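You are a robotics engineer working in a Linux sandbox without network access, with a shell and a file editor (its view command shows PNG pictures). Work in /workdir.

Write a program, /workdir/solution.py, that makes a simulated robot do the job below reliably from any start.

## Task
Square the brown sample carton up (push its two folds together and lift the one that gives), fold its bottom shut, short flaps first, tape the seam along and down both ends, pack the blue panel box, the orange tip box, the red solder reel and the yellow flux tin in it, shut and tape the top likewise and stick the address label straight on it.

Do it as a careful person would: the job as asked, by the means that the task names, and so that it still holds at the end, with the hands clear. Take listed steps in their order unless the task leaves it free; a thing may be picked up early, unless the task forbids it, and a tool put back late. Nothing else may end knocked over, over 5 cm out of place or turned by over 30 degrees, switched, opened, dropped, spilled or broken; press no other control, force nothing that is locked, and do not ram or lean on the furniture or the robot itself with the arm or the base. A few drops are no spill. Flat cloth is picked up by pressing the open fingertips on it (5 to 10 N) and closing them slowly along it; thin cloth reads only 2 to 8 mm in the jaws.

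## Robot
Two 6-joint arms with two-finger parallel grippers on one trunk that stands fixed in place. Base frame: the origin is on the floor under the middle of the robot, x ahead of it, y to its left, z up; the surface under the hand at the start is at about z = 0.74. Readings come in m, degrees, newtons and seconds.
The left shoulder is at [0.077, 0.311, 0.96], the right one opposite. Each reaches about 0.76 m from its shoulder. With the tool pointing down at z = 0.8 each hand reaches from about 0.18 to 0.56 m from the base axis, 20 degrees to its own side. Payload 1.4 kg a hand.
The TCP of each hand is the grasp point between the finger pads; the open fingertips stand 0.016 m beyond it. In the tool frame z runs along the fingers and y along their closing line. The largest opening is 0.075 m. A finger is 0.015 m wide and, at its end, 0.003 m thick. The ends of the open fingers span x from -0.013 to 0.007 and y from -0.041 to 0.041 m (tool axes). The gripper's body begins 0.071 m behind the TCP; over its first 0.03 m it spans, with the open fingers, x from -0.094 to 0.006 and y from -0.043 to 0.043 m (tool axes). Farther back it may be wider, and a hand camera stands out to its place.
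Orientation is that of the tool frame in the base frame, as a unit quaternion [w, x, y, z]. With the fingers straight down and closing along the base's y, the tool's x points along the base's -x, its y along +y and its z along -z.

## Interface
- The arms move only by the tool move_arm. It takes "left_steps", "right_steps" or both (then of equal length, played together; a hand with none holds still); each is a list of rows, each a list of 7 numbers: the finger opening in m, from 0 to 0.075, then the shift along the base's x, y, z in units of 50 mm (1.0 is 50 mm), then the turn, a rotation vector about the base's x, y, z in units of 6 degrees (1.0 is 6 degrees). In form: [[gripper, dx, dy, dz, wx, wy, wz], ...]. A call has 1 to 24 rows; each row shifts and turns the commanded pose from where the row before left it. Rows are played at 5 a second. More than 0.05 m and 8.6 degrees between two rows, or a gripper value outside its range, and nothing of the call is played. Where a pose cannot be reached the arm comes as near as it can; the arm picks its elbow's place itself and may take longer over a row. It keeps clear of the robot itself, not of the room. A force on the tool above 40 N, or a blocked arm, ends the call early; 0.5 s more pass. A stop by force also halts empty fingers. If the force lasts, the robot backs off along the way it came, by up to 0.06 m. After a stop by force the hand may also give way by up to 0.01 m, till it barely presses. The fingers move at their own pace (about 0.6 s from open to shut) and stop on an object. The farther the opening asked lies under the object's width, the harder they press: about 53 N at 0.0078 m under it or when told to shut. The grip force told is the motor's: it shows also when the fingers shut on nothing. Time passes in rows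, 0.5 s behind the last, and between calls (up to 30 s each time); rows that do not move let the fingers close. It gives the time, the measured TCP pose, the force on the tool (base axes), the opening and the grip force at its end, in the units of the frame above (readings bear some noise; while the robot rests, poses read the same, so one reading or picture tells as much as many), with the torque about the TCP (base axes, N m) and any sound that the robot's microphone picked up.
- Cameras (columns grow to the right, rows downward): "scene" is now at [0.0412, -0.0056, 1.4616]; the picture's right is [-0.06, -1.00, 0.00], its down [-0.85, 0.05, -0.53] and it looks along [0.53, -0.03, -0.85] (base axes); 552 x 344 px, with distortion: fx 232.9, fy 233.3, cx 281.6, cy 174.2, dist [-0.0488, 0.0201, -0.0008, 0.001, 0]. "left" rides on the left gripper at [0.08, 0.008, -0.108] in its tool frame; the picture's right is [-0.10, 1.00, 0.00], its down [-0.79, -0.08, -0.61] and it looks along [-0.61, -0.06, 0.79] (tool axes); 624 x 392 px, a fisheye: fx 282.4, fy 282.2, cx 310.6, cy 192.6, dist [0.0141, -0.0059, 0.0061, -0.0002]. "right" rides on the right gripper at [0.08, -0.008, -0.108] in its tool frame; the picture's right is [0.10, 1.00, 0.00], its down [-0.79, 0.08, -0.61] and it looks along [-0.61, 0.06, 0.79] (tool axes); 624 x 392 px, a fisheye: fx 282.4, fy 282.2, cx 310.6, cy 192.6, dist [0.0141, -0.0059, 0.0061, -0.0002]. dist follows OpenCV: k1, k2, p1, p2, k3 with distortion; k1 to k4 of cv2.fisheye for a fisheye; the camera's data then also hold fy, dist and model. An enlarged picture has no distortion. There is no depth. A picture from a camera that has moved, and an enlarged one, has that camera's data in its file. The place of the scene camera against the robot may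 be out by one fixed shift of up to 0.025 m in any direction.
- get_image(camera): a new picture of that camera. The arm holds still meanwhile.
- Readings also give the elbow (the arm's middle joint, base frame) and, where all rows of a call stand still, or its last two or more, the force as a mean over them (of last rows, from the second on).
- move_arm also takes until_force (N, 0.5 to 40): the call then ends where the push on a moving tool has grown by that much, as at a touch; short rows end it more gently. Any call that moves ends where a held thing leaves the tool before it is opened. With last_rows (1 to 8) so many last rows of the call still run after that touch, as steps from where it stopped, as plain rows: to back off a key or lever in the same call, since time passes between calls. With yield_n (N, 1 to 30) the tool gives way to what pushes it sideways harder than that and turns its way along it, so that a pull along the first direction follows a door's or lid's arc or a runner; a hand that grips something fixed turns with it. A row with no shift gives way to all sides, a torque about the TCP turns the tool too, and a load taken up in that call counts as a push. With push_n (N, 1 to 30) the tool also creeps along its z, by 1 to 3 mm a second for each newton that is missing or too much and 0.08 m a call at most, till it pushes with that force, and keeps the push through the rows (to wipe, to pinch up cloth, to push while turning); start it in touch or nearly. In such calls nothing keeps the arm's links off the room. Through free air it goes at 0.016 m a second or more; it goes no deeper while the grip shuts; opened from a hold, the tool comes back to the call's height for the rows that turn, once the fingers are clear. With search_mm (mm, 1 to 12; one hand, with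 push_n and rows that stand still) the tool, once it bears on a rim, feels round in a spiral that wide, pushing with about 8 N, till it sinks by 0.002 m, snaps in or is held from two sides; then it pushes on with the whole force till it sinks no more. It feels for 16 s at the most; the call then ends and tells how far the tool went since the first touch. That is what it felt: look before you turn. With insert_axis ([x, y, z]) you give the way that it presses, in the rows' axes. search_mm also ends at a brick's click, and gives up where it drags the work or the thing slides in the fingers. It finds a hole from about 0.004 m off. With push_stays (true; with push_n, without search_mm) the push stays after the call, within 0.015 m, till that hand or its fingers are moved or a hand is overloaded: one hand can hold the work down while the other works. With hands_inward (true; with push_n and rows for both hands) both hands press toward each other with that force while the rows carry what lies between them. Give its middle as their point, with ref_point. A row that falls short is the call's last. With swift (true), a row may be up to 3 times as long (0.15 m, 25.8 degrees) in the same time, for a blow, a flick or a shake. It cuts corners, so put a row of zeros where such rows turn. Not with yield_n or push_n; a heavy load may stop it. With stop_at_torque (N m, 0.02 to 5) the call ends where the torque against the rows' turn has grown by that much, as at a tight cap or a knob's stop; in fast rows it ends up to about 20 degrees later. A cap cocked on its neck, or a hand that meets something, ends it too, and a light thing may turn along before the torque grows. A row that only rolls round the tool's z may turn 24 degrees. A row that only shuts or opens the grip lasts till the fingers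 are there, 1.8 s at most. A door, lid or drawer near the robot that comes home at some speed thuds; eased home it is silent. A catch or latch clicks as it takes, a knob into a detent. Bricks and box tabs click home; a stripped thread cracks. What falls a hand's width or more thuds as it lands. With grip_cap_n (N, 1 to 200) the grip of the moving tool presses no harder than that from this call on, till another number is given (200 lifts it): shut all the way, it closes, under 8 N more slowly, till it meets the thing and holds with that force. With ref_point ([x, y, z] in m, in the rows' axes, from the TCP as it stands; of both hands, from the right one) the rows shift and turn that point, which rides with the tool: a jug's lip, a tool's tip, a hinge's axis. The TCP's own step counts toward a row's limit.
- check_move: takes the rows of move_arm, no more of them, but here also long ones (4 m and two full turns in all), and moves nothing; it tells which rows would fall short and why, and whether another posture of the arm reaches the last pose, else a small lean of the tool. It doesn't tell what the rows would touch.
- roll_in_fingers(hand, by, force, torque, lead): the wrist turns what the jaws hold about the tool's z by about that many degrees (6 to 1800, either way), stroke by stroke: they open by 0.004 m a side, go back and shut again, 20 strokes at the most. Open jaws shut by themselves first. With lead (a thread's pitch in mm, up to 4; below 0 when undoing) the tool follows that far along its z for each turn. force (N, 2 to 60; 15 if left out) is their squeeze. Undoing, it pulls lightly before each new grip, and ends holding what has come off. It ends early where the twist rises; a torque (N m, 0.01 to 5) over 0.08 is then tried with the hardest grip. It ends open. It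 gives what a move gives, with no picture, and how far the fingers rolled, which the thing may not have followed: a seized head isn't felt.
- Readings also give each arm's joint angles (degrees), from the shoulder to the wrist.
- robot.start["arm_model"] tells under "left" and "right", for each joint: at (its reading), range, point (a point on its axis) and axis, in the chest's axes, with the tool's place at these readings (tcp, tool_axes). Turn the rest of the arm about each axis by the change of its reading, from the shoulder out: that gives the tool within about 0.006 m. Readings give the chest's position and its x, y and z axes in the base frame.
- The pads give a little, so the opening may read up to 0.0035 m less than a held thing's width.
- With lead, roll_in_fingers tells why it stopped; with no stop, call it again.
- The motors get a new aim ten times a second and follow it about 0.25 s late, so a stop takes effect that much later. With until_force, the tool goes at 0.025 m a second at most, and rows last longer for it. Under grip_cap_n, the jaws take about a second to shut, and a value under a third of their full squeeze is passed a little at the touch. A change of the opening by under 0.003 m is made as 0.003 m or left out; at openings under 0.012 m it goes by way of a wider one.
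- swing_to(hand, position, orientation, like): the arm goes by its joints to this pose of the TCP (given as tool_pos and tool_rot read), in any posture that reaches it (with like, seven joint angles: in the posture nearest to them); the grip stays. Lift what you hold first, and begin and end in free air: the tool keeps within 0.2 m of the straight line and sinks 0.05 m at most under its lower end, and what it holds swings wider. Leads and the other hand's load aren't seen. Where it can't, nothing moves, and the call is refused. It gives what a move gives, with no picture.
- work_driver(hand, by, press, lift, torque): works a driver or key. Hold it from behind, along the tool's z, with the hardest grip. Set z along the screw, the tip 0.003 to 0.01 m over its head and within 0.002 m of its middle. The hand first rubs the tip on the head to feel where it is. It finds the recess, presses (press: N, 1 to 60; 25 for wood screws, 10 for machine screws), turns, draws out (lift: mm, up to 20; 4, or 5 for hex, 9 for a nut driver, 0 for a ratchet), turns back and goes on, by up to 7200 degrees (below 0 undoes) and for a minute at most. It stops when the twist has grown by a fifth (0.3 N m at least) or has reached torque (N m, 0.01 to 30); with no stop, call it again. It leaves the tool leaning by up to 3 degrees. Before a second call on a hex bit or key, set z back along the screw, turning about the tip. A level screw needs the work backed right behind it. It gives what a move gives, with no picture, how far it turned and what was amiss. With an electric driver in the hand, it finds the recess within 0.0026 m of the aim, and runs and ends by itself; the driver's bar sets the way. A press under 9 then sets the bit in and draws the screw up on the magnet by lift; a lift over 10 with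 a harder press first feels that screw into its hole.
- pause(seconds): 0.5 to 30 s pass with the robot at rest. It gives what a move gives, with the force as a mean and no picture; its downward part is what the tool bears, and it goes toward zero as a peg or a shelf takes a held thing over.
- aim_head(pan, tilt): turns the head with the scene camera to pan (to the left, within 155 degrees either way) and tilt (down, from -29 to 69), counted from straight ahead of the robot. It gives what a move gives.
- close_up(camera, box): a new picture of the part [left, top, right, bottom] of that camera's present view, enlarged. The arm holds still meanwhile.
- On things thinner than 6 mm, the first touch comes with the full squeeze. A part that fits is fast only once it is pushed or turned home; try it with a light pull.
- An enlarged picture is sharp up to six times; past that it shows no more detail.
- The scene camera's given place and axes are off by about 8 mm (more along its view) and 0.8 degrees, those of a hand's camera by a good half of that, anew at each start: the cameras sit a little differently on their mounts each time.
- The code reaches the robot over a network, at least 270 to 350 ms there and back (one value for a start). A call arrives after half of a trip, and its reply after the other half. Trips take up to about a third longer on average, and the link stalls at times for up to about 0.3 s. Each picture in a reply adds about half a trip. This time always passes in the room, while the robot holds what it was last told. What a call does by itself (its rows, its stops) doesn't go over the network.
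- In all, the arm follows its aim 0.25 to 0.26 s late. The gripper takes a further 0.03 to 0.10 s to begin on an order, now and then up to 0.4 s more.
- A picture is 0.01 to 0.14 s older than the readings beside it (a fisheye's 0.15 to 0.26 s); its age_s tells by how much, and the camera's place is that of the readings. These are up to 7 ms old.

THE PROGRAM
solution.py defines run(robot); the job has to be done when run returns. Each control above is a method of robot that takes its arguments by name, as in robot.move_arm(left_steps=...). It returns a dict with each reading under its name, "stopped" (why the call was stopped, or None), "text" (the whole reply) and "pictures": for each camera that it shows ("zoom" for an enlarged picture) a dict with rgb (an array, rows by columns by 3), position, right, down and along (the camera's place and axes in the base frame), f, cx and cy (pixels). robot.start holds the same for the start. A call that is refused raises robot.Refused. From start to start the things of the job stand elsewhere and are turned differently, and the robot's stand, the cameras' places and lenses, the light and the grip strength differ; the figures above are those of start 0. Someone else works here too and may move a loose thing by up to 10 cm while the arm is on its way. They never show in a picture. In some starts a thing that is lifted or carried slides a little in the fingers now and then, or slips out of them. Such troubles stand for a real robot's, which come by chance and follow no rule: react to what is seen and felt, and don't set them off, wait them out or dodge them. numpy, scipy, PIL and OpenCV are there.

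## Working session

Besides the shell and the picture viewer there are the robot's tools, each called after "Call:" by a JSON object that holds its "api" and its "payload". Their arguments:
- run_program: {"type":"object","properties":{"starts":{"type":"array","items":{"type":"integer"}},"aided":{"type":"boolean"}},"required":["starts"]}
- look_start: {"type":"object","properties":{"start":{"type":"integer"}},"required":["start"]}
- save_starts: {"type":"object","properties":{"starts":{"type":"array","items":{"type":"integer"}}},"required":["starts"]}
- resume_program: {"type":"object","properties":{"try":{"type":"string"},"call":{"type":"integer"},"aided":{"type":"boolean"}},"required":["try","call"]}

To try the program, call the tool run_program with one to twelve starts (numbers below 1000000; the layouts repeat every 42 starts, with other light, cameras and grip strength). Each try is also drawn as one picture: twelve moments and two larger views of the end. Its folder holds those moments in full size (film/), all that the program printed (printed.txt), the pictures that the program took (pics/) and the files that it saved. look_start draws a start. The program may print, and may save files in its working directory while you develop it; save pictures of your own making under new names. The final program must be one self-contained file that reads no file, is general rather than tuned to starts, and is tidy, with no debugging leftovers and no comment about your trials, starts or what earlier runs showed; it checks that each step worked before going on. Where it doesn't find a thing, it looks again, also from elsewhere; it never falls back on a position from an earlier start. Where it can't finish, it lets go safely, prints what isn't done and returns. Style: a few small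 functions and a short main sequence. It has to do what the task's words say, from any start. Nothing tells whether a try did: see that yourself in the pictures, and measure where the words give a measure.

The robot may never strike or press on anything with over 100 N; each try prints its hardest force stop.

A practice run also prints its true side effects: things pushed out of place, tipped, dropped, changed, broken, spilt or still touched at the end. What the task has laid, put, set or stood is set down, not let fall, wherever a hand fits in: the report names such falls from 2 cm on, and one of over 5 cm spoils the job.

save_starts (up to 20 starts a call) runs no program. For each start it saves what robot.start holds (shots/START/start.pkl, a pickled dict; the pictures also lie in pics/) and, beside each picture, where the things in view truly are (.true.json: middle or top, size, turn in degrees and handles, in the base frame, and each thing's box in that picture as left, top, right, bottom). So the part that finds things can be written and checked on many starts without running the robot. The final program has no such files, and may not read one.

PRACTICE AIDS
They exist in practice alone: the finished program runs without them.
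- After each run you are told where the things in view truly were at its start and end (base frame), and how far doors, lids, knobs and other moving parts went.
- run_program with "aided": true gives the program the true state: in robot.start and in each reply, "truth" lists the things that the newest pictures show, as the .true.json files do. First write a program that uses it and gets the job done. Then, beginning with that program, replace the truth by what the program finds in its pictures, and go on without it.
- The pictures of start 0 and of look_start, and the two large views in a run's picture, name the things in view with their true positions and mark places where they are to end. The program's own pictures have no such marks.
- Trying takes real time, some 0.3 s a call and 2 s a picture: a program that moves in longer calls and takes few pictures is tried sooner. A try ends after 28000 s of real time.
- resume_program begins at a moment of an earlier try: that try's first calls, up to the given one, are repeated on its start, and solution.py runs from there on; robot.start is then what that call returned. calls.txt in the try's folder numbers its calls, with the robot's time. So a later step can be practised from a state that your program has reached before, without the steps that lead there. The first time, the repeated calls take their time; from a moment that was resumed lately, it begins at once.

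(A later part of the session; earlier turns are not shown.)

Call:
{"api": "run_program", "payload": {"starts": [0,2,3,6,7,8,9,12], "aided": true}}

```text
start 0: the program ran to its end; ended at 1920 s after 956 calls; force stops 0; side effects: none; picture: runs/110_start0/film.png
truly, at the start (base frame, m): brown sample carton middle [0.383, 0.045, 0.742], turned -84.0 degrees; blue panel box middle [0.605, 0.133, 0.759], turned -42.0 degrees; brown sample carton inside top [0.341, 0.041, 0.818], turned -84.0 degrees; orange tip box middle [0.675, -0.425, 0.752], turned 100.0 degrees; red solder reel middle [0.546, 0.259, 0.756], turned 84.0 degrees; yellow flux tin middle [0.498, -0.507, 0.755], turned 174.0 degrees; address label middle [0.324, 0.3, 0.815], turned -103.0 degrees; label feeder middle [0.356, 0.293, 0.777], turned -103.0 degrees; red tape gun middle [0.419, -0.306, 0.769], turned 10.0 degrees; brown sample carton right bottom flap middle [0.32, -0.148, 0.744], turned to -0.0 degrees (shut 90.0, open 0.0); brown sample carton back bottom flap middle [0.313, -0.113, 0.751], turned to 0.0 degrees (shut 90.0, open 0.0); brown sample carton right wall middle [0.402, -0.139, 0.744], turned to 2.0 degrees (shut 90.0, open 0.0)
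truly, at the end (base frame, m): brown sample carton middle [0.439, 0.038, 0.79], turned -41.0 degrees; blue panel box middle [0.365, -0.042, 0.764], turned 140.0 degrees; brown sample carton inside top [0.389, -0.02, 0.748], turned -41.0 degrees; orange tip box middle [0.446, -0.023, 0.759], turned 131.0 degrees; red solder reel middle [0.359, 0.044, 0.763], turned -136.0 degrees; yellow flux tin middle [0.419, -0.084, 0.762], turned 152.0 degrees; address label middle [0.324, 0.3, 0.815], turned -103.0 degrees; label feeder middle [0.356, 0.293, 0.777], turned -103.0 degrees; red tape gun middle [0.295, -0.522, 0.769], turned 42.0 degrees; brown sample carton front top flap middle [0.414, 0.009, 0.838], turned to 90.0 degrees (shut 90.0, open 0.0); brown sample carton left top flap middle [0.333, 0.029, 0.834], turned to 89.8 degrees (shut 90.0, open 0.0); brown sample carton left wall middle [0.304, 0.054, 0.79], turned to 89.8 degrees (shut 90.0, open 0.0); brown sample carton front bottom flap middle [0.414, 0.009, 0.742], turned to 90.0 degrees (shut 90.0, open 0.0); brown sample carton left bottom flap middle [0.333, 0.029, 0.745], turned to 89.7 degrees (shut 90.0, open 0.0); brown sample carton back top flap middle [0.363, -0.049, 0.838], turned to 90.1 degrees (shut 90.0, open 0.0); brown sample carton right top flap middle [0.444, -0.068, 0.834], turned to 89.8 degrees (shut 90.0, open 0.0)
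truly, parts that move: brown sample carton right bottom flap turns from 90 (shut) to 0 (open) degrees: -0 at the start, -0 to 152.4 on the way, 89.7 at the end; brown sample carton back bottom flap turns from 90 (shut) to 0 (open) degrees: 0 at the start, -4 to 90.4 on the way, 90 at the end; brown sample carton right wall turns from 90 (shut) to 0 (open) degrees: 2 at the start, 2 to 135 on the way, 89.8 at the end; brown sample carton left bottom flap turns from 90 (shut) to 0 (open) degrees: 0 at the start, 0 to 151.4 on the way, 89.7 at the end; brown sample carton left wall turns from 90 (shut) to 0 (open) degrees: 2 at the start, 2 to 135 on the way, 89.8 at the end; brown sample carton back wall turns from 90 (shut) to 0 (open) degrees: 178 at the start, 45 to 178 on the way, 90.2 at the end; brown sample carton back top flap turns from 90 (shut) to 0 (open) degrees: 0 at the start, -1.6 to 90.1 on the way, 90.1 at the end; brown sample carton front top flap turns from 90 (shut) to 0 (open) degrees: 0 at the start, -1 to 90.3 on the way, 90 at the end

start 2: the program ran to its end; ended at 650 s after 328 calls; force stops 1, the hardest at 40 N; side effects: so carton back bottom is still touched; picture: runs/110_start2/film.png
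truly, at the start (base frame, m): blue panel box middle [0.688, 0.23, 0.759], turned 129.0 degrees; brown sample carton inside top [0.448, 0.078, 0.818], turned -108.0 degrees; orange tip box middle [0.605, -0.501, 0.752], turned 126.0 degrees; red solder reel middle [0.488, 0.402, 0.756], turned -18.0 degrees; yellow flux tin middle [0.416, -0.482, 0.755], turned -78.0 degrees; address label middle [0.445, 0.285, 0.815], turned -96.0 degrees; label feeder middle [0.477, 0.282, 0.777], turned -96.0 degrees; brown sample carton left bottom flap middle [0.42, 0.124, 0.748], turned to 0.0 degrees (shut 90.0, open 0.0); brown sample carton front bottom flap middle [0.406, 0.091, 0.742], turned to 0.0 degrees (shut 90.0, open 0.0); brown sample carton back bottom flap middle [0.36, -0.052, 0.751], turned to 0.0 degrees (shut 90.0, open 0.0); brown sample carton left wall middle [0.499, 0.099, 0.748], turned to 2.0 degrees (shut 90.0, open 0.0); brown sample carton back wall middle [0.443, -0.078, 0.751], turned to 178.0 degrees (shut 90.0, open 0.0); brown sample carton left top flap middle [0.577, 0.074, 0.748], turned to 0.0 degrees (shut 90.0, open 0.0); brown sample carton front top flap middle [0.57, 0.039, 0.742], turned to 0.0 degrees (shut 90.0, open 0.0); brown sample carton back top flap middle [0.525, -0.104, 0.751], turned to 0.0 degrees (shut 90.0, open 0.0); red tape gun middle [0.469, -0.306, 0.769], turned 10.0 degrees
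truly, at the end (base frame, m): brown sample carton middle [0.449, 0.32, 0.947], turned -57.0 degrees; blue panel box middle [0.688, 0.23, 0.759], turned 129.0 degrees; orange tip box middle [0.621, -0.502, 0.752], turned 122.0 degrees; red solder reel middle [0.488, 0.402, 0.756], turned -18.0 degrees; yellow flux tin middle [0.416, -0.482, 0.755], turned -78.0 degrees; address label middle [0.445, 0.285, 0.815], turned -96.0 degrees; brown sample carton left bottom flap middle [0.379, 0.395, 0.988], turned to 96.3 degrees (shut 90.0, open 0.0); brown sample carton back bottom flap middle [0.354, 0.423, 0.895], turned to 41.9 degrees (shut 90.0, open 0.0); brown sample carton left wall middle [0.359, 0.368, 1.032], turned to 87.4 degrees (shut 90.0, open 0.0); brown sample carton back wall middle [0.306, 0.358, 0.905], turned to 92.6 degrees (shut 90.0, open 0.0); brown sample carton front bottom flap middle [0.449, 0.399, 0.926], turned to 41.0 degrees (shut 90.0, open 0.0); brown sample carton right bottom flap middle [0.402, 0.363, 0.846], turned to 88.6 degrees (shut 90.0, open 0.0); brown sample carton left top flap middle [0.334, 0.291, 1.048], turned to 0.0 degrees (shut 90.0, open 0.0); brown sample carton back top flap middle [0.281, 0.278, 0.922], turned to 1.4 degrees (shut 90.0, open 0.0); brown sample carton right wall middle [0.397, 0.311, 0.819], turned to 87.4 degrees (shut 90.0, open 0.0); brown sample carton front top flap middle [0.422, 0.24, 0.964], turned to 1.1 degrees (shut 90.0, open 0.0)
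truly, parts that move: brown sample carton left bottom flap turns from 90 (shut) to 0 (open) degrees: 0 at the start, 0 to 160.7 on the way, 96.3 at the end; brown sample carton front bottom flap turns from 90 (shut) to 0 (open) degrees: 0 at the start, 0 to 75.9 on the way, 41 at the end; brown sample carton back bottom flap turns from 90 (shut) to 0 (open) degrees: 0 at the start, -1.5 to 90.3 on the way, 41.9 at the end; brown sample carton left wall turns from 90 (shut) to 0 (open) degrees: 2 at the start, 2 to 135 on the way, 87.4 at the end; brown sample carton back wall turns from 90 (shut) to 0 (open) degrees: 178 at the start, 45 to 178 on the way, 92.6 at the end; brown sample carton left top flap turns from 90 (shut) to 0 (open) degrees: 0 at the start, 0 to 0 on the way, 0 at the end; brown sample carton front top flap turns from 90 (shut) to 0 (open) degrees: 0 at the start, -9.1 to 2.2 on the way, 1.1 at the end; brown sample carton back top flap turns from 90 (shut) to 0 (open) degrees: 0 at the start, -0.3 to 10.6 on the way, 1.4 at the end
Taping: the tape does not stick

start 3: the program ran to its end; ended at 1497 s after 744 calls; force stops 0; side effects: none; picture: runs/110_start3/film.png
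truly, at the start (base frame, m): blue panel box middle [0.69, 0.201, 0.759], turned 168.0 degrees; brown sample carton inside top [0.418, 0.1, 0.818], turned -90.0 degrees; orange tip box middle [0.687, -0.369, 0.752], turned -111.0 degrees; red solder reel middle [0.642, 0.086, 0.756], turned 136.0 degrees; yellow flux tin middle [0.596, -0.426, 0.755], turned 62.0 degrees; address label middle [0.398, 0.335, 0.815], turned -90.0 degrees; brown sample carton left bottom flap middle [0.378, 0.135, 0.748], turned to 0.0 degrees (shut 90.0, open 0.0); brown sample carton front bottom flap middle [0.374, 0.1, 0.742], turned to 0.0 degrees (shut 90.0, open 0.0); brown sample carton left wall middle [0.46, 0.135, 0.748], turned to 2.0 degrees (shut 90.0, open 0.0); label feeder middle [0.431, 0.335, 0.777], turned -90.0 degrees; red tape gun middle [0.469, -0.256, 0.769], turned 10.0 degrees; brown sample carton back bottom flap middle [0.374, -0.05, 0.751], turned to 0.0 degrees (shut 90.0, open 0.0); brown sample carton left top flap middle [0.542, 0.135, 0.748], turned to 0.0 degrees (shut 90.0, open 0.0); brown sample carton right bottom flap middle [0.378, -0.085, 0.744], turned to -0.0 degrees (shut 90.0, open 0.0); brown sample carton back wall middle [0.46, -0.05, 0.751], turned to 178.0 degrees (shut 90.0, open 0.0); brown sample carton front top flap middle [0.546, 0.1, 0.742], turned to 0.0 degrees (shut 90.0, open 0.0)
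truly, at the end (base frame, m): brown sample carton middle [0.336, -0.077, 0.79], turned 141.0 degrees; blue panel box middle [0.398, 0.008, 0.764], turned 143.0 degrees; brown sample carton inside top [0.384, -0.017, 0.748], turned 141.0 degrees; orange tip box middle [0.328, -0.015, 0.759], turned -36.0 degrees; red solder reel middle [0.42, -0.08, 0.763], turned 116.0 degrees; yellow flux tin middle [0.346, 0.048, 0.762], turned -143.0 degrees; address label middle [0.398, 0.335, 0.815], turned -90.0 degrees; brown sample carton right top flap middle [0.326, 0.029, 0.836], turned to 87.5 degrees (shut 90.0, open 0.0); brown sample carton right wall middle [0.296, 0.053, 0.79], turned to 89.5 degrees (shut 90.0, open 0.0); brown sample carton back top flap middle [0.412, 0.02, 0.861], turned to 53.1 degrees (shut 90.0, open 0.0); brown sample carton front top flap middle [0.355, -0.054, 0.862], turned to 51.3 degrees (shut 90.0, open 0.0); brown sample carton right bottom flap middle [0.326, 0.029, 0.745], turned to 89.7 degrees (shut 90.0, open 0.0); brown sample carton back wall middle [0.431, 0.044, 0.79], turned to 90.5 degrees (shut 90.0, open 0.0); brown sample carton left top flap middle [0.441, -0.063, 0.836], turned to 87.3 degrees (shut 90.0, open 0.0); brown sample carton back bottom flap middle [0.407, 0.014, 0.742], turned to 90.0 degrees (shut 90.0, open 0.0); brown sample carton front bottom flap middle [0.36, -0.047, 0.742], turned to 90.0 degrees (shut 90.0, open 0.0)
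truly, parts that move: brown sample carton left bottom flap turns from 90 (shut) to 0 (open) degrees: 0 at the start, 0 to 149.4 on the way, 89.7 at the end; brown sample carton front bottom flap turns from 90 (shut) to 0 (open) degrees: 0 at the start, 0 to 90.3 on the way, 90 at the end; brown sample carton left wall turns from 90 (shut) to 0 (open) degrees: 2 at the start, 2 to 135 on the way, 89.5 at the end; brown sample carton back bottom flap turns from 90 (shut) to 0 (open) degrees: 0 at the start, -1.3 to 90.3 on the way, 90 at the end; brown sample carton left top flap turns from 90 (shut) to 0 (open) degrees: 0 at the start, -74.8 to 129.9 on the way, 87.3 at the end; brown sample carton right bottom flap turns from 90 (shut) to 0 (open) degrees: -0 at the start, -0 to 142.5 on the way, 89.7 at the end; brown sample carton back wall turns from 90 (shut) to 0 (open) degrees: 178 at the start, 45 to 178 on the way, 90.5 at the end; brown sample carton front top flap turns from 90 (shut) to 0 (open) degrees: 0 at the start, -2.5 to 87.6 on the way, 51.3 at the end
Taping: the right arm was stopped

start 6: the program ran to its end; ended at 1754 s after 903 calls; force stops 0; side effects: none; picture: runs/110_start6/film.png
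truly, at the start (base frame, m): blue panel box middle [0.586, 0.222, 0.759], turned -166.0 degrees; brown sample carton inside top [0.259, 0.016, 0.82], turned -111.0 degrees; orange tip box middle [0.651, -0.388, 0.752], turned -147.0 degrees; red solder reel middle [0.541, -0.024, 0.756], turned -112.0 degrees; yellow flux tin middle [0.345, -0.474, 0.755], turned -161.0 degrees; address label middle [0.299, 0.355, 0.815], turned -122.0 degrees; brown sample carton left bottom flap middle [0.234, 0.064, 0.75], turned to 0.0 degrees (shut 90.0, open 0.0); brown sample carton left wall middle [0.311, 0.035, 0.751], turned to 2.0 degrees (shut 90.0, open 0.0); brown sample carton front bottom flap middle [0.218, 0.033, 0.743], turned to 0.0 degrees (shut 90.0, open 0.0); brown sample carton left top flap middle [0.388, 0.005, 0.752], turned to 0.0 degrees (shut 90.0, open 0.0); brown sample carton front top flap middle [0.379, -0.029, 0.745], turned to 0.0 degrees (shut 90.0, open 0.0); red tape gun middle [0.369, -0.256, 0.769], turned 10.0 degrees; brown sample carton back bottom flap middle [0.164, -0.107, 0.75], turned to 0.0 degrees (shut 90.0, open 0.0); brown sample carton back wall middle [0.245, -0.138, 0.751], turned to 178.0 degrees (shut 90.0, open 0.0); label feeder middle [0.327, 0.338, 0.777], turned -122.0 degrees; brown sample carton back top flap middle [0.326, -0.169, 0.751], turned to 0.1 degrees (shut 90.0, open 0.0)
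truly, at the end (base frame, m): brown sample carton middle [0.447, 0.037, 0.79], turned -43.0 degrees; blue panel box middle [0.363, -0.04, 0.765], turned -43.0 degrees; brown sample carton inside top [0.395, -0.019, 0.748], turned -43.0 degrees; orange tip box middle [0.452, -0.023, 0.759], turned 131.0 degrees; red solder reel middle [0.36, 0.044, 0.763], turned 77.0 degrees; yellow flux tin middle [0.422, -0.08, 0.762], turned -179.0 degrees; address label middle [0.299, 0.355, 0.815], turned -122.0 degrees; label feeder middle [0.327, 0.338, 0.777], turned -122.0 degrees; brown sample carton left wall middle [0.313, 0.057, 0.79], turned to 89.4 degrees (shut 90.0, open 0.0); brown sample carton left top flap middle [0.341, 0.031, 0.834], turned to 89.9 degrees (shut 90.0, open 0.0); brown sample carton front top flap middle [0.421, 0.009, 0.838], turned to 90.1 degrees (shut 90.0, open 0.0); red tape gun middle [0.463, -0.471, 0.769], turned 73.0 degrees; brown sample carton left bottom flap middle [0.341, 0.031, 0.745], turned to 89.7 degrees (shut 90.0, open 0.0); brown sample carton front bottom flap middle [0.421, 0.009, 0.742], turned to 90.0 degrees (shut 90.0, open 0.0); brown sample carton back top flap middle [0.369, -0.048, 0.838], turned to 90.2 degrees (shut 90.0, open 0.0); brown sample carton right top flap middle [0.449, -0.07, 0.834], turned to 89.9 degrees (shut 90.0, open 0.0)
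truly, parts that move: brown sample carton left bottom flap turns from 90 (shut) to 0 (open) degrees: 0 at the start, 0 to 146.6 on the way, 89.7 at the end; brown sample carton left wall turns from 90 (shut) to 0 (open) degrees: 2 at the start, 2 to 135 on the way, 89.4 at the end; brown sample carton front bottom flap turns from 90 (shut) to 0 (open) degrees: 0 at the start, 0 to 90.3 on the way, 90 at the end; brown sample carton left top flap turns from 90 (shut) to 0 (open) degrees: 0 at the start, -75.6 to 135.2 on the way, 89.9 at the end; brown sample carton front top flap turns from 90 (shut) to 0 (open) degrees: 0 at the start, -1 to 90.3 on the way, 90.1 at the end; brown sample carton back bottom flap turns from 90 (shut) to 0 (open) degrees: 0 at the start, -3.4 to 90.3 on the way, 90 at the end; brown sample carton back wall turns from 90 (shut) to 0 (open) degrees: 178 at the start, 45 to 178 on the way, 90.6 at the end; brown sample carton back top flap turns from 90 (shut) to 0 (open) degrees: 0.1 at the start, -1.2 to 90.3 on the way, 90.2 at the end

start 7: the program ran to its end; ended at 1862 s after 919 calls; force stops 0; side effects: none; picture: runs/110_start7/film.png
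truly, at the start (base frame, m): blue panel box middle [0.608, -0.023, 0.759], turned -2.0 degrees; brown sample carton inside top [0.368, 0.0, 0.818], turned -90.0 degrees; orange tip box middle [0.598, -0.509, 0.752], turned 11.0 degrees; red solder reel middle [0.534, 0.273, 0.756], turned 178.0 degrees; yellow flux tin middle [0.427, -0.537, 0.755], turned 127.0 degrees; address label middle [0.348, 0.235, 0.815], turned -90.0 degrees; brown sample carton left bottom flap middle [0.328, 0.035, 0.748], turned to 0.0 degrees (shut 90.0, open 0.0); label feeder middle [0.381, 0.235, 0.777], turned -90.0 degrees; brown sample carton left wall middle [0.41, 0.035, 0.748], turned to 2.0 degrees (shut 90.0, open 0.0); brown sample carton front bottom flap middle [0.324, 0.0, 0.742], turned to 0.0 degrees (shut 90.0, open 0.0); brown sample carton left top flap middle [0.492, 0.035, 0.748], turned to 0.0 degrees (shut 90.0, open 0.0); red tape gun middle [0.419, -0.356, 0.769], turned 10.0 degrees; brown sample carton front top flap middle [0.496, 0.0, 0.742], turned to 0.0 degrees (shut 90.0, open 0.0); brown sample carton back bottom flap middle [0.324, -0.15, 0.751], turned to 0.0 degrees (shut 90.0, open 0.0); brown sample carton back wall middle [0.41, -0.15, 0.751], turned to 178.0 degrees (shut 90.0, open 0.0); brown sample carton right bottom flap middle [0.327, -0.185, 0.744], turned to -0.0 degrees (shut 90.0, open 0.0)
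truly, at the end (base frame, m): brown sample carton middle [0.447, 0.032, 0.79], turned -45.0 degrees; blue panel box middle [0.365, -0.034, 0.765], turned 135.0 degrees; brown sample carton inside top [0.393, -0.022, 0.748], turned -45.0 degrees; orange tip box middle [0.428, -0.016, 0.758], turned -53.0 degrees; red solder reel middle [0.365, 0.043, 0.763], turned -45.0 degrees; yellow flux tin middle [0.411, -0.081, 0.762], turned 106.0 degrees; address label middle [0.348, 0.235, 0.815], turned -90.0 degrees; label feeder middle [0.381, 0.235, 0.777], turned -90.0 degrees; brown sample carton front top flap middle [0.42, 0.005, 0.838], turned to 90.1 degrees (shut 90.0, open 0.0); brown sample carton left top flap middle [0.341, 0.03, 0.834], turned to 89.8 degrees (shut 90.0, open 0.0); red tape gun middle [0.283, -0.478, 0.769], turned 58.0 degrees; brown sample carton left wall middle [0.314, 0.057, 0.79], turned to 89.8 degrees (shut 90.0, open 0.0); brown sample carton front bottom flap middle [0.42, 0.005, 0.742], turned to 90.0 degrees (shut 90.0, open 0.0); brown sample carton left bottom flap middle [0.341, 0.03, 0.745], turned to 89.7 degrees (shut 90.0, open 0.0); brown sample carton back top flap middle [0.366, -0.05, 0.838], turned to 89.9 degrees (shut 90.0, open 0.0); brown sample carton right top flap middle [0.445, -0.075, 0.834], turned to 89.8 degrees (shut 90.0, open 0.0)
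truly, parts that move: brown sample carton left bottom flap turns from 90 (shut) to 0 (open) degrees: 0 at the start, 0 to 150.7 on the way, 89.7 at the end; brown sample carton left wall turns from 90 (shut) to 0 (open) degrees: 2 at the start, 2 to 135 on the way, 89.8 at the end; brown sample carton front bottom flap turns from 90 (shut) to 0 (open) degrees: 0 at the start, 0 to 90.4 on the way, 90 at the end; brown sample carton left top flap turns from 90 (shut) to 0 (open) degrees: 0 at the start, -50.5 to 135.2 on the way, 89.8 at the end; brown sample carton front top flap turns from 90 (shut) to 0 (open) degrees: 0 at the start, -1.1 to 90.3 on the way, 90.1 at the end; brown sample carton back bottom flap turns from 90 (shut) to 0 (open) degrees: 0 at the start, -4.9 to 90.6 on the way, 90 at the end; brown sample carton back wall turns from 90 (shut) to 0 (open) degrees: 178 at the start, 45 to 178 on the way, 90.2 at the end; brown sample carton right bottom flap turns from 90 (shut) to 0 (open) degrees: -0 at the start, -0 to 158.5 on the way, 89.7 at the end

start 8: the program ran to its end; ended at 1985 s after 1035 calls; force stops 0; side effects: none; picture: runs/110_start8/film.png
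truly, at the start (base frame, m): blue panel box middle [0.54, 0.332, 0.759], turned -57.0 degrees; brown sample carton inside top [0.267, 0.156, 0.818], turned -106.0 degrees; orange tip box middle [0.258, -0.423, 0.752], turned -114.0 degrees; red solder reel middle [0.389, 0.353, 0.756], turned -101.0 degrees; yellow flux tin middle [0.466, -0.479, 0.755], turned 55.0 degrees; address label middle [0.235, 0.345, 0.815], turned -88.0 degrees; brown sample carton left wall middle [0.317, 0.178, 0.748], turned to 2.0 degrees (shut 90.0, open 0.0); red tape gun middle [0.319, -0.256, 0.769], turned 10.0 degrees; label feeder middle [0.268, 0.346, 0.777], turned -88.0 degrees; brown sample carton left bottom flap middle [0.237, 0.201, 0.748], turned to 0.0 degrees (shut 90.0, open 0.0); brown sample carton left top flap middle [0.396, 0.156, 0.748], turned to 0.0 degrees (shut 90.0, open 0.0); brown sample carton front bottom flap middle [0.224, 0.168, 0.742], turned to 0.0 degrees (shut 90.0, open 0.0); brown sample carton front top flap middle [0.39, 0.121, 0.742], turned to 0.0 degrees (shut 90.0, open 0.0); brown sample carton back wall middle [0.266, 0.0, 0.751], turned to 178.0 degrees (shut 90.0, open 0.0); brown sample carton back bottom flap middle [0.183, 0.024, 0.751], turned to 0.0 degrees (shut 90.0, open 0.0); brown sample carton back top flap middle [0.349, -0.023, 0.751], turned to 0.0 degrees (shut 90.0, open 0.0)
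truly, at the end (base frame, m): brown sample carton middle [0.436, 0.042, 0.79], turned -46.0 degrees; blue panel box middle [0.388, 0.011, 0.765], turned 126.0 degrees; brown sample carton inside top [0.38, -0.012, 0.748], turned -46.0 degrees; orange tip box middle [0.458, -0.007, 0.759], turned 134.0 degrees; red solder reel middle [0.358, 0.083, 0.763], turned 27.0 degrees; yellow flux tin middle [0.445, -0.05, 0.762], turned 29.0 degrees; address label middle [0.236, 0.345, 0.815], turned -88.0 degrees; label feeder middle [0.269, 0.346, 0.777], turned -88.0 degrees; red tape gun middle [0.385, -0.366, 0.769], turned 64.0 degrees; brown sample carton left wall middle [0.303, 0.069, 0.79], turned to 89.9 degrees (shut 90.0, open 0.0); brown sample carton front top flap middle [0.408, 0.015, 0.838], turned to 89.8 degrees (shut 90.0, open 0.0); brown sample carton left top flap middle [0.329, 0.041, 0.834], turned to 89.7 degrees (shut 90.0, open 0.0); brown sample carton left bottom flap middle [0.329, 0.041, 0.746], turned to 89.7 degrees (shut 90.0, open 0.0); brown sample carton front bottom flap middle [0.408, 0.015, 0.742], turned to 89.9 degrees (shut 90.0, open 0.0); brown sample carton back wall middle [0.325, -0.065, 0.79], turned to 90.1 degrees (shut 90.0, open 0.0); brown sample carton back top flap middle [0.353, -0.039, 0.838], turned to 89.7 degrees (shut 90.0, open 0.0)
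truly, parts that move: brown sample carton left wall turns from 90 (shut) to 0 (open) degrees: 2 at the start, 2 to 135 on the way, 89.9 at the end; brown sample carton left bottom flap turns from 90 (shut) to 0 (open) degrees: 0 at the start, 0 to 140.8 on the way, 89.7 at the end; brown sample carton left top flap turns from 90 (shut) to 0 (open) degrees: 0 at the start, -73.6 to 127.3 on the way, 89.7 at the end; brown sample carton front bottom flap turns from 90 (shut) to 0 (open) degrees: 0 at the start, 0 to 90.3 on the way, 89.9 at the end; brown sample carton front top flap turns from 90 (shut) to 0 (open) degrees: 0 at the start, -0.6 to 90.2 on the way, 89.8 at the end; brown sample carton back wall turns from 90 (shut) to 0 (open) degrees: 178 at the start, 45 to 178 on the way, 90.1 at the end; brown sample carton back bottom flap turns from 90 (shut) to 0 (open) degrees: 0 at the start, -1.7 to 90.3 on the way, 89.9 at the end; brown sample carton back top flap turns from 90 (shut) to 0 (open) degrees: 0 at the start, -1.1 to 90 on the way, 89.7 at the end

start 9: the program ran to its end; ended at 1454 s after 733 calls; force stops 0; side effects: none; picture: runs/110_start9/film.png
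truly, at the start (base frame, m): blue panel box middle [0.586, 0.061, 0.759], turned -110.0 degrees; brown sample carton inside top [0.368, 0.05, 0.818], turned -90.0 degrees; orange tip box middle [0.47, -0.479, 0.752], turned -31.0 degrees; red solder reel middle [0.484, 0.419, 0.756], turned 13.0 degrees; yellow flux tin middle [0.362, -0.455, 0.755], turned -89.0 degrees; address label middle [0.348, 0.285, 0.815], turned -90.0 degrees; brown sample carton left bottom flap middle [0.328, 0.085, 0.748], turned to 0.0 degrees (shut 90.0, open 0.0); brown sample carton front bottom flap middle [0.324, 0.05, 0.742], turned to 0.0 degrees (shut 90.0, open 0.0); red tape gun middle [0.419, -0.306, 0.769], turned 10.0 degrees; brown sample carton left wall middle [0.41, 0.085, 0.748], turned to 2.0 degrees (shut 90.0, open 0.0); label feeder middle [0.381, 0.285, 0.777], turned -90.0 degrees; brown sample carton back bottom flap middle [0.324, -0.1, 0.751], turned to 0.0 degrees (shut 90.0, open 0.0); brown sample carton left top flap middle [0.492, 0.085, 0.748], turned to 0.0 degrees (shut 90.0, open 0.0); brown sample carton front top flap middle [0.496, 0.05, 0.742], turned to 0.0 degrees (shut 90.0, open 0.0); brown sample carton back wall middle [0.41, -0.1, 0.751], turned to 178.0 degrees (shut 90.0, open 0.0); brown sample carton right bottom flap middle [0.328, -0.135, 0.744], turned to -0.0 degrees (shut 90.0, open 0.0)
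truly, at the end (base frame, m): brown sample carton middle [0.242, 0.051, 0.79], turned 137.0 degrees; blue panel box middle [0.322, 0.118, 0.765], turned 137.0 degrees; brown sample carton inside top [0.294, 0.107, 0.748], turned 137.0 degrees; orange tip box middle [0.254, 0.102, 0.758], turned 139.0 degrees; red solder reel middle [0.331, 0.035, 0.763], turned -50.0 degrees; yellow flux tin middle [0.272, 0.165, 0.762], turned 73.0 degrees; address label middle [0.348, 0.285, 0.815], turned -90.0 degrees; label feeder middle [0.381, 0.285, 0.777], turned -90.0 degrees; brown sample carton right top flap middle [0.24, 0.157, 0.836], turned to 87.2 degrees (shut 90.0, open 0.0); brown sample carton back top flap middle [0.326, 0.141, 0.861], turned to 53.1 degrees (shut 90.0, open 0.0); brown sample carton back wall middle [0.347, 0.163, 0.79], turned to 90.1 degrees (shut 90.0, open 0.0); brown sample carton right bottom flap middle [0.24, 0.157, 0.745], turned to 89.7 degrees (shut 90.0, open 0.0); brown sample carton front top flap middle [0.262, 0.073, 0.861], turned to 53.1 degrees (shut 90.0, open 0.0); brown sample carton back bottom flap middle [0.32, 0.135, 0.742], turned to 90.0 degrees (shut 90.0, open 0.0); brown sample carton left top flap middle [0.348, 0.057, 0.836], turned to 87.2 degrees (shut 90.0, open 0.0); brown sample carton front bottom flap middle [0.268, 0.079, 0.742], turned to 90.0 degrees (shut 90.0, open 0.0)
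truly, parts that move: brown sample carton left bottom flap turns from 90 (shut) to 0 (open) degrees: 0 at the start, 0 to 147.1 on the way, 89.7 at the end; brown sample carton front bottom flap turns from 90 (shut) to 0 (open) degrees: 0 at the start, 0 to 90.3 on the way, 90 at the end; brown sample carton left wall turns from 90 (shut) to 0 (open) degrees: 2 at the start, 2 to 135 on the way, 89.9 at the end; brown sample carton back bottom flap turns from 90 (shut) to 0 (open) degrees: 0 at the start, -2.8 to 90.3 on the way, 90 at the end; brown sample carton left top flap turns from 90 (shut) to 0 (open) degrees: 0 at the start, -76 to 134.1 on the way, 87.2 at the end; brown sample carton front top flap turns from 90 (shut) to 0 (open) degrees: 0 at the start, -0.7 to 90.3 on the way, 53.1 at the end; brown sample carton back wall turns from 90 (shut) to 0 (open) degrees: 178 at the start, 45 to 178 on the way, 90.1 at the end; brown sample carton right bottom flap turns from 90 (shut) to 0 (open) degrees: -0 at the start, -0 to 148.5 on the way, 89.7 at the end
Taping: the right arm was stopped

start 12: the program ran to its end; ended at 541 s after 270 calls; force stops 0; side effects: none; picture: runs/110_start12/film.png
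truly, at the start (base frame, m): brown sample carton middle [0.431, 0.034, 0.742], turned -100.0 degrees; blue panel box middle [0.435, 0.209, 0.759], turned 14.0 degrees; brown sample carton inside top [0.389, 0.041, 0.818], turned -100.0 degrees; orange tip box middle [0.538, -0.502, 0.752], turned -149.0 degrees; red solder reel middle [0.443, 0.361, 0.756], turned 28.0 degrees; yellow flux tin middle [0.625, -0.233, 0.755], turned -123.0 degrees; address label middle [0.238, 0.247, 0.815], turned -80.0 degrees; red tape gun middle [0.369, -0.306, 0.769], turned 10.0 degrees; label feeder middle [0.271, 0.253, 0.777], turned -80.0 degrees; brown sample carton right bottom flap middle [0.318, -0.134, 0.744], turned to -0.0 degrees (shut 90.0, open 0.0); brown sample carton right wall middle [0.4, -0.148, 0.744], turned to 2.0 degrees (shut 90.0, open 0.0); brown sample carton back bottom flap middle [0.32, -0.099, 0.751], turned to 0.0 degrees (shut 90.0, open 0.0); brown sample carton back wall middle [0.405, -0.114, 0.751], turned to 178.0 degrees (shut 90.0, open 0.0); brown sample carton back top flap middle [0.491, -0.128, 0.751], turned to 0.0 degrees (shut 90.0, open 0.0)
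truly, at the end (base frame, m): brown sample carton middle [0.442, -0.029, 0.864], turned 95.0 degrees; blue panel box middle [0.435, 0.209, 0.759], turned 14.0 degrees; brown sample carton inside top [0.366, -0.036, 0.906], turned 95.0 degrees; orange tip box middle [0.538, -0.502, 0.752], turned -149.0 degrees; red solder reel middle [0.443, 0.361, 0.756], turned 28.0 degrees; yellow flux tin middle [0.625, -0.233, 0.755], turned -123.0 degrees; address label middle [0.238, 0.247, 0.815], turned -80.0 degrees; brown sample carton right bottom flap middle [0.357, 0.091, 0.946], turned to 4.4 degrees (shut 90.0, open 0.0); brown sample carton left bottom flap middle [0.379, -0.114, 0.944], turned to 22.4 degrees (shut 90.0, open 0.0); brown sample carton left wall middle [0.376, -0.129, 0.864], turned to 75.3 degrees (shut 90.0, open 0.0); brown sample carton right wall middle [0.357, 0.094, 0.864], turned to 75.3 degrees (shut 90.0, open 0.0); brown sample carton left top flap middle [0.376, -0.128, 0.782], turned to 1.2 degrees (shut 90.0, open 0.0); brown sample carton right top flap middle [0.357, 0.094, 0.782], turned to 0.9 degrees (shut 90.0, open 0.0); brown sample carton front bottom flap middle [0.452, -0.028, 0.949], turned to -15.0 degrees (shut 90.0, open 0.0); brown sample carton back bottom flap middle [0.29, -0.005, 0.95], turned to -1.1 degrees (shut 90.0, open 0.0); brown sample carton back wall middle [0.291, -0.005, 0.864], turned to 104.7 degrees (shut 90.0, open 0.0)
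truly, parts that move: brown sample carton right bottom flap turns from 90 (shut) to 0 (open) degrees: -0 at the start, -0 to 17.9 on the way, 4.4 at the end; brown sample carton right wall turns from 90 (shut) to 0 (open) degrees: 2 at the start, 2 to 135 on the way, 75.3 at the end; brown sample carton back bottom flap turns from 90 (shut) to 0 (open) degrees: 0 at the start, -10.9 to 2 on the way, -1.1 at the end; brown sample carton back wall turns from 90 (shut) to 0 (open) degrees: 178 at the start, 45 to 178 on the way, 104.7 at the end; brown sample carton back top flap turns from 90 (shut) to 0 (open) degrees: 0 at the start, -1.3 to 0.5 on the way, 0.2 at the end; brown sample carton left bottom flap turns from 90 (shut) to 0 (open) degrees: 0 at the start, 0 to 43.2 on the way, 22.4 at the end; brown sample carton front top flap turns from 90 (shut) to 0 (open) degrees: 0 at the start, -8 to 1.4 on the way, 0.4 at the end; brown sample carton left top flap turns from 90 (shut) to 0 (open) degrees: 0 at the start, 0 to 1.4 on the way, 1.2 at the end
```

```bash
cd /workdir; dev/sum 110 4 14 | grep -v -E 'taped True|in carton [a-z]+ True'
```

```text
runs/110_start0: survey:32 aside:76 square:123 stand:137 short:192 long:243 tape:420 over:464 pack:625 short2:659 long2:727 tape2:920 
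 low comfort at_label -0.03
 low comfort at_label 0.28
 take_label(bench)
 slide_feeder(bench, next((goal for goal in goals if at_label(bench, goal.shifted(0, -.01))[1] > .6), goals[-1]))
<run_path>.Trouble: the label feeder does not slide
real 1861 sim 1919 calls 956
runs/110_start12: survey:32 aside:52 square:102 stand:117 
 low comfort pinched -0.24
 fold(bench, -90, plan)
 bring(bench, yaw, .05)
<run_path>.Trouble: the carton does not come to its place
real 513 sim 540 calls 270
runs/110_start2: survey:33 aside:53 square:125 stand:140 short:170 long:223 
 PRINT Taping: the tape does not stick
 ! 307 ['stopped in row 10 (left hand): the held thing left the tool']
 ! 315 ['stopped in row 1 (right hand): the force on the tool passed its limit at 40 N']
 low comfort pinched -0.65
 ! 326 ['the left forearm leant on something, up to 27 N', 'stopped in row 9 (left hand): the arm was blocked']
 ! 327 ['the left forearm leant on something, up to 19 N', 'stopped in row 3 (left hand): the arm was blocked (forearm on something outside)
 ! 328 ['the left forearm leant on something, up to 36 N', 'stopped in row 3 (left hand): the arm was blocked']
 self.go(stages[0])
 arms.travel(hand, stage[hand], obstacles)
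<run_path>.Trouble: the left arm was stopped on its way
real 694 sim 650 calls 328
runs/110_start3: survey:32 aside:53 square:101 stand:118 short:148 long:199 tape:382 over:426 pack:593 short2:628 long2:686 
 ! 516 ['stopped in row 5 (right hand): the held thing left the tool']
 in carton yellow False [405 201 15] yaw -29 tilt 0
 ! 710 ['stopped in row 8 (right hand): the held thing left the tool']
 ! 739 ["right hand out of reach: row 1 (row 1: the arm would meet the robot's body; short by 0.01 m and 0.0 degrees)"]
 PRINT Taping: the right arm was stopped
 ! 740 ["right hand out of reach: row 1 (row 1: the arm would meet the robot's body; short by 0.011 m and 1.0 degrees)"]
 ! 742 ['right hand out of reach: row 4 (row 4: the arm would meet the other arm; short by 0.01 m and 1.0 degrees)', 'the right forearm lean
 ! 743 ['right hand out of reach: row 1 (row 1: the arm would meet the other arm; short by 0.014 m and 2.0 degrees)']
 bench.go(above)
 arms.travel(hand, stage[hand], obstacles)
<run_path>.Trouble: the right arm was stopped on its way
real 1494 sim 1497 calls 744
runs/110_start6: survey:32 aside:52 square:98 stand:115 short:172 long:215 tape:394 over:434 pack:587 short2:632 long2:690 tape2:868 
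 low comfort pinched 0.36
 low comfort stand_up -0.70
 in carton yellow False [-60 26 22] yaw 48 tilt 0
 low comfort pinched 0.40
 low comfort at_label -0.71
 low comfort at_label -0.29
 low comfort at_label 0.13
 take_label(bench)
 slide_feeder(bench, next((goal for goal in goals if at_label(bench, goal.shifted(0, -.01))[1] > .6), goals[-1]))
<run_path>.Trouble: the label feeder does not slide
real 1722 sim 1754 calls 903
runs/110_start7: survey:32 aside:77 square:127 stand:142 short:172 long:223 tape:399 over:440 pack:595 short2:640 long2:696 tape2:882 
 low comfort pinched 0.31
 ! 746 ['heard: rip, snap, rip']
 ! 747 ['heard: snap, rip, snap, rip']
 low comfort pinched 0.38
 ! 843 ['heard: rip, snap, rip']
 low comfort at_label 0.11
 take_label(bench)
 slide_feeder(bench, next((goal for goal in goals if at_label(bench, goal.shifted(0, -.01))[1] > .6), goals[-1]))
<run_path>.Trouble: the label feeder does not slide
real 1964 sim 1861 calls 919
runs/110_start8: survey:32 aside:58 square:108 stand:123 short:172 long:229 tape:405 over:456 pack:631 short2:663 long2:752 tape2:962 
 low comfort pinched 0.30
 ! 501 ['stopped in row 6 (left hand): the held thing left the tool']
 in carton blue False [-355 149 19] yaw 38 tilt 0
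 low comfort pinched 0.30
 low comfort pinched -0.08
 low comfort pinched -0.10
 take_label(bench)
 slide_feeder(bench, next((goal for goal in goals if at_label(bench, goal.shifted(0, -.01))[1] > .6), goals[-1]))
<run_path>.Trouble: the label feeder does not slide
real 1938 sim 1983 calls 1035
runs/110_start9: survey:32 aside:78 square:124 stand:139 short:170 long:218 tape:389 over:430 pack:566 short2:603 long2:657 
 ! 681 ['stopped in row 5 (right hand): the held thing left the tool']
 ! 709 ['right hand out of reach: row 2 (row 2: the arm would meet the other arm; short by 0.01 m and 1.0 degrees)']
 PRINT Taping: the right arm was stopped
 ! 710 ['right hand out of reach: row 1 (row 1: the arm would meet the other arm; short by 0.014 m and 1.0 degrees)']
 ! 711 ['left hand out of reach: row 1 (row 1: the arm would meet the other arm; short by 0.015 m and 3.0 degrees)']
 ! 712 ["left hand out of reach: row 7 (row 7: the arm would meet the robot's body; short by 0.012 m and 1.0 degrees)"]
 if not any(lay_strip(bench) and taped(bench) for _ in range(3)):
 bench.find(GUN)
 s=_find(b,name); t=carton_truth(b) if name==CARTON else true_spot(name,D.fresh); p=b.kinds[name].period
<run_path>.Trouble: the tape gun is nowhere to be seen
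real 1472 sim 1454 calls 733
```

```bash
cd /workdir; sed -n '1,/^def sloping/p' src/l_label.py; sed -n '/^def take_label/,/^def label_place/p' src/l_label.py; for s in 0 8; do dev/lg 110_start$s tape2 12 | cut -c1-110; done; sed -E 's/ [a-z]{2,3}f=-?[01]\b//g' runs/110_start12/log.txt | sed -n '/== square/,$p' | head -24 | cut -c1-120
```

```text
# ---------------------------------------------------------------- the address label

LABEL_BALLS = beads(TIP + .025 * Z, TIP + .07 * Z, .03, 3)


def pinching(label, side, x, z, grip=0., slope=1.):
    """Slanted fingers, one above the other, at this place over the label's middle line."""
    ahead, across, _ = label.axes.T
    return Aim(label.at(x, 0, z), frame(ahead - slope * Z, side * across), grip)


def at_label(bench, feeder):
    """The left hand's stages to the label's free end and away with it, and their score."""
    def way(hand, side):
        return [pinching(feeder.shifted(0, -.033, 90), side, x, Feeder.size[2] + z, grip) for x, z, grip in
                ((-.035, .05, .075), (-.016, -.01, .075), (-.03, .001, .075), (-.03, .001, .032), (-.028, .013, .016),
                 (-.028, .013, 0), (-.04, .03, 0), (-.045, .12, 0))]
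    return either(way, bench.obstacles(FEEDER), (-1, 1), hands=['left'])


def slide_feeder(bench, goal):
    for _ in range(5):
        shift = goal.at() - bench.spots[FEEDER].at()
        if norm(shift) < .015:
            return
        drag(bench, FEEDER, vec(0, .036 * bench.kinds[FEEDER].loaded, Feeder.size[2]), shift, 10)
    raise Trouble('the label feeder does not slide')


def peel_label(bench):
    """Feels for the feeder's top and front with open fingers, then pinches the label's free end and peels it off."""
    arms = bench.arms
    near, pinch, *rest = (stage['left'] for stage in bench.approach(FEEDER, lambda spot: at_label(bench, spot)[0]))
    ahead = bench.spots[FEEDER].axes[:, 1]
    arms.follow({'left': near}, within=.003)
    error = arms.feel('left', near.moved(-.0165 * Z).pressing(-5 * Z))
    arms.follow({'left': near.moved(error - .008 * Z)}, within=.003)
    error += arms.feel('left', near.moved(error - .008 * Z + .026 * ahead).pressing(4 * ahead))
    arms.follow({'left': pinch.moved(error)}, within=.002, tries=4)
    for aim in rest:
        arms.glide({'left': aim.moved(error)}, step=.006)


def sloping(bench, spot, x, z, slope=1.):
def take_label(bench):
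    """Brings the feeder within reach, and takes the label off it."""
    for _ in range(4):
        goals = [bench.spots[FEEDER]._replace(x=bench.spots[FEEDER].x + out) for out in np.arange(0, .2, .02)]
        slide_feeder(bench, next((goal for goal in goals if at_label(bench, goal.shifted(0, -.01))[1] > .6), goals[-1]))
        peel_label(bench)
        bench.arms.load['left'] = LABEL_BALLS
        if holds_label(bench):
            bench.kinds[FEEDER] = Feeder(loaded=False)
            return
        del bench.arms.load['left']
        bench.find(FEEDER)
    raise Trouble('the label does not come off its feeder')


def label_place(spot):
runs/110_start0
== tape2 call 920 t=1848
#921 t=1848 find feeder (0.357,0.292,-103,0) m0.17 err 1,-1,0
 low comfort at_label -0.03
 low comfort at_label 0.28
#923 t=1853 find feeder (0.357,0.292,-103,0) m0.17 err 1,-1,0
#928 t=1864 find feeder (0.356,0.292,-103,0) m0.14 err 0,-1,0
#930 t=1866 find feeder (0.357,0.292,-103,0) m0.16 err 1,-1,0
#935 t=1878 find feeder (0.354,0.293,-103,0) m0.11 err -2,0,0
#937 t=1880 find feeder (0.357,0.292,-103,0) m0.16 err 1,-1,0
#942 t=1892 find feeder (0.354,0.293,-103,0) m0.11 err -2,0,0
#944 t=1894 find feeder (0.357,0.293,-103,0) m0.16 err 1,0,0
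#949 t=1905 find feeder (0.354,0.293,-103,0) m0.11 err -2,0,0
runs/110_start8
== tape2 call 962 t=1851
#965 t=1860 find carton (0.410,-0.005,-24,95) m0.01 err -1,1,0 tilt 90 bbf=90 btf=89 fbf=90 ftf=89 ltf=89 lw=8
#975 t=1878 find carton (0.379,-0.011,-45,90) m0.01 err -1,0,0 tilt 90 bbf=89 btf=89 fbf=89 ftf=89 ltf=89 lw=8
 no match label feeder m0.65
 no match label feeder m480.00
 no match label feeder m3715.00
 no match label feeder m0.62
 no match label feeder m11388.00
#985 t=1890 find feeder (0.264,0.350,-87,0) m0.07 err -4,4,0
 low comfort at_label -3.45
 low comfort at_label -2.65
 low comfort at_label -1.70
== square  call 102  t=215
#106 t=227 find carton (0.419,-0.107,-88,98) m0.02 err 1,-7,0 tilt 0 bw=87 lw=93 rw=93
#116 t=252 find carton (0.382,-0.012,-90,94) m0.05 err 2,8,0 tilt 90 bw=91 lw=88 rw=88
== stand  call 117  t=252
#120 t=263 find carton (0.383,-0.019,-90,88) m0.03 err 3,1,0 tilt 90 bw=91 lw=88 rw=88
#126 t=271 find carton (0.381,-0.020,-90,88) m0.04 err 1,4,0 tilt 90 bw=94 lw=85 rw=85
#129 t=277 find carton (0.382,-0.016,-90,91) m0.05 err 2,8,0 tilt 90 bw=94 lw=85 rw=85
#165 t=321 find carton (0.450,-0.096,-110,108) m0.16 err 29,17,-35 tilt 103 bw=106 fbf=-34 lbf=23 lw=73 rbf=8 rw=73
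#169 t=336 find carton (0.310,-0.263,-69,83) m0.08 err 12,-7,8 tilt 90 bbf=2 bw=98 fbf=-18 lbf=23 lw=81 rbf=4 rw=81
#172 t=344 find carton (0.295,-0.251,-72,80) m0.13 err -4,5,6 tilt 90 bw=98 fbf=-18 lbf=23 lw=81 rbf=4 rw=81
#175 t=347 find carton (0.297,-0.254,-73,80) m0.13 err -2,2,4 tilt 90 bw=98 fbf=-18 lbf=23 lw=81 rbf=4 rw=81
#182 t=365 find carton (0.396,-0.025,-43,64) m0.19 err 0,0,7 tilt 90 bw=114 fbf=-18 lbf=23 lw=65 rbf=4 rw=65
#185 t=373 find carton (0.398,-0.023,-49,64) m0.18 err 2,2,2 tilt 90 bw=114 fbf=-18 lbf=23 lw=65 rbf=4 rw=65
#188 t=376 find carton (0.399,-0.023,-50,64) m0.18 err 3,2,1 tilt 90 bw=114 fbf=-18 lbf=23 lw=65 rbf=4 rw=65
#196 t=393 find carton (0.473,0.010,-137,104) m0.24 err 28,26,74 tilt 90 bw=106 fbf=-18 lbf=23 lw=73 rbf=4 rw=73
  low comfort pinched -0.24
#199 t=399 find carton (0.469,0.006,-143,108) m0.20 err 24,22,67 tilt 90 bw=106 fbf=-18 lbf=23 lw=73 rbf=4 rw=73
#202 t=409 find carton (0.472,0.003,-145,108) m0.22 err 27,20,65 tilt 90 bw=106 fbf=-18 lbf=23 lw=73 rbf=4 rw=73
   no match carton m0.31
   no match carton m0.35
   no match carton m0.30
#216 t=427 find carton (0.334,-0.088,-131,125) m0.05 err 24,-20,58 tilt 90 bw=107 lbf=23 lw=72 rbf=4 rw=72
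   no match carton m0.36
   no match carton m0.35
```

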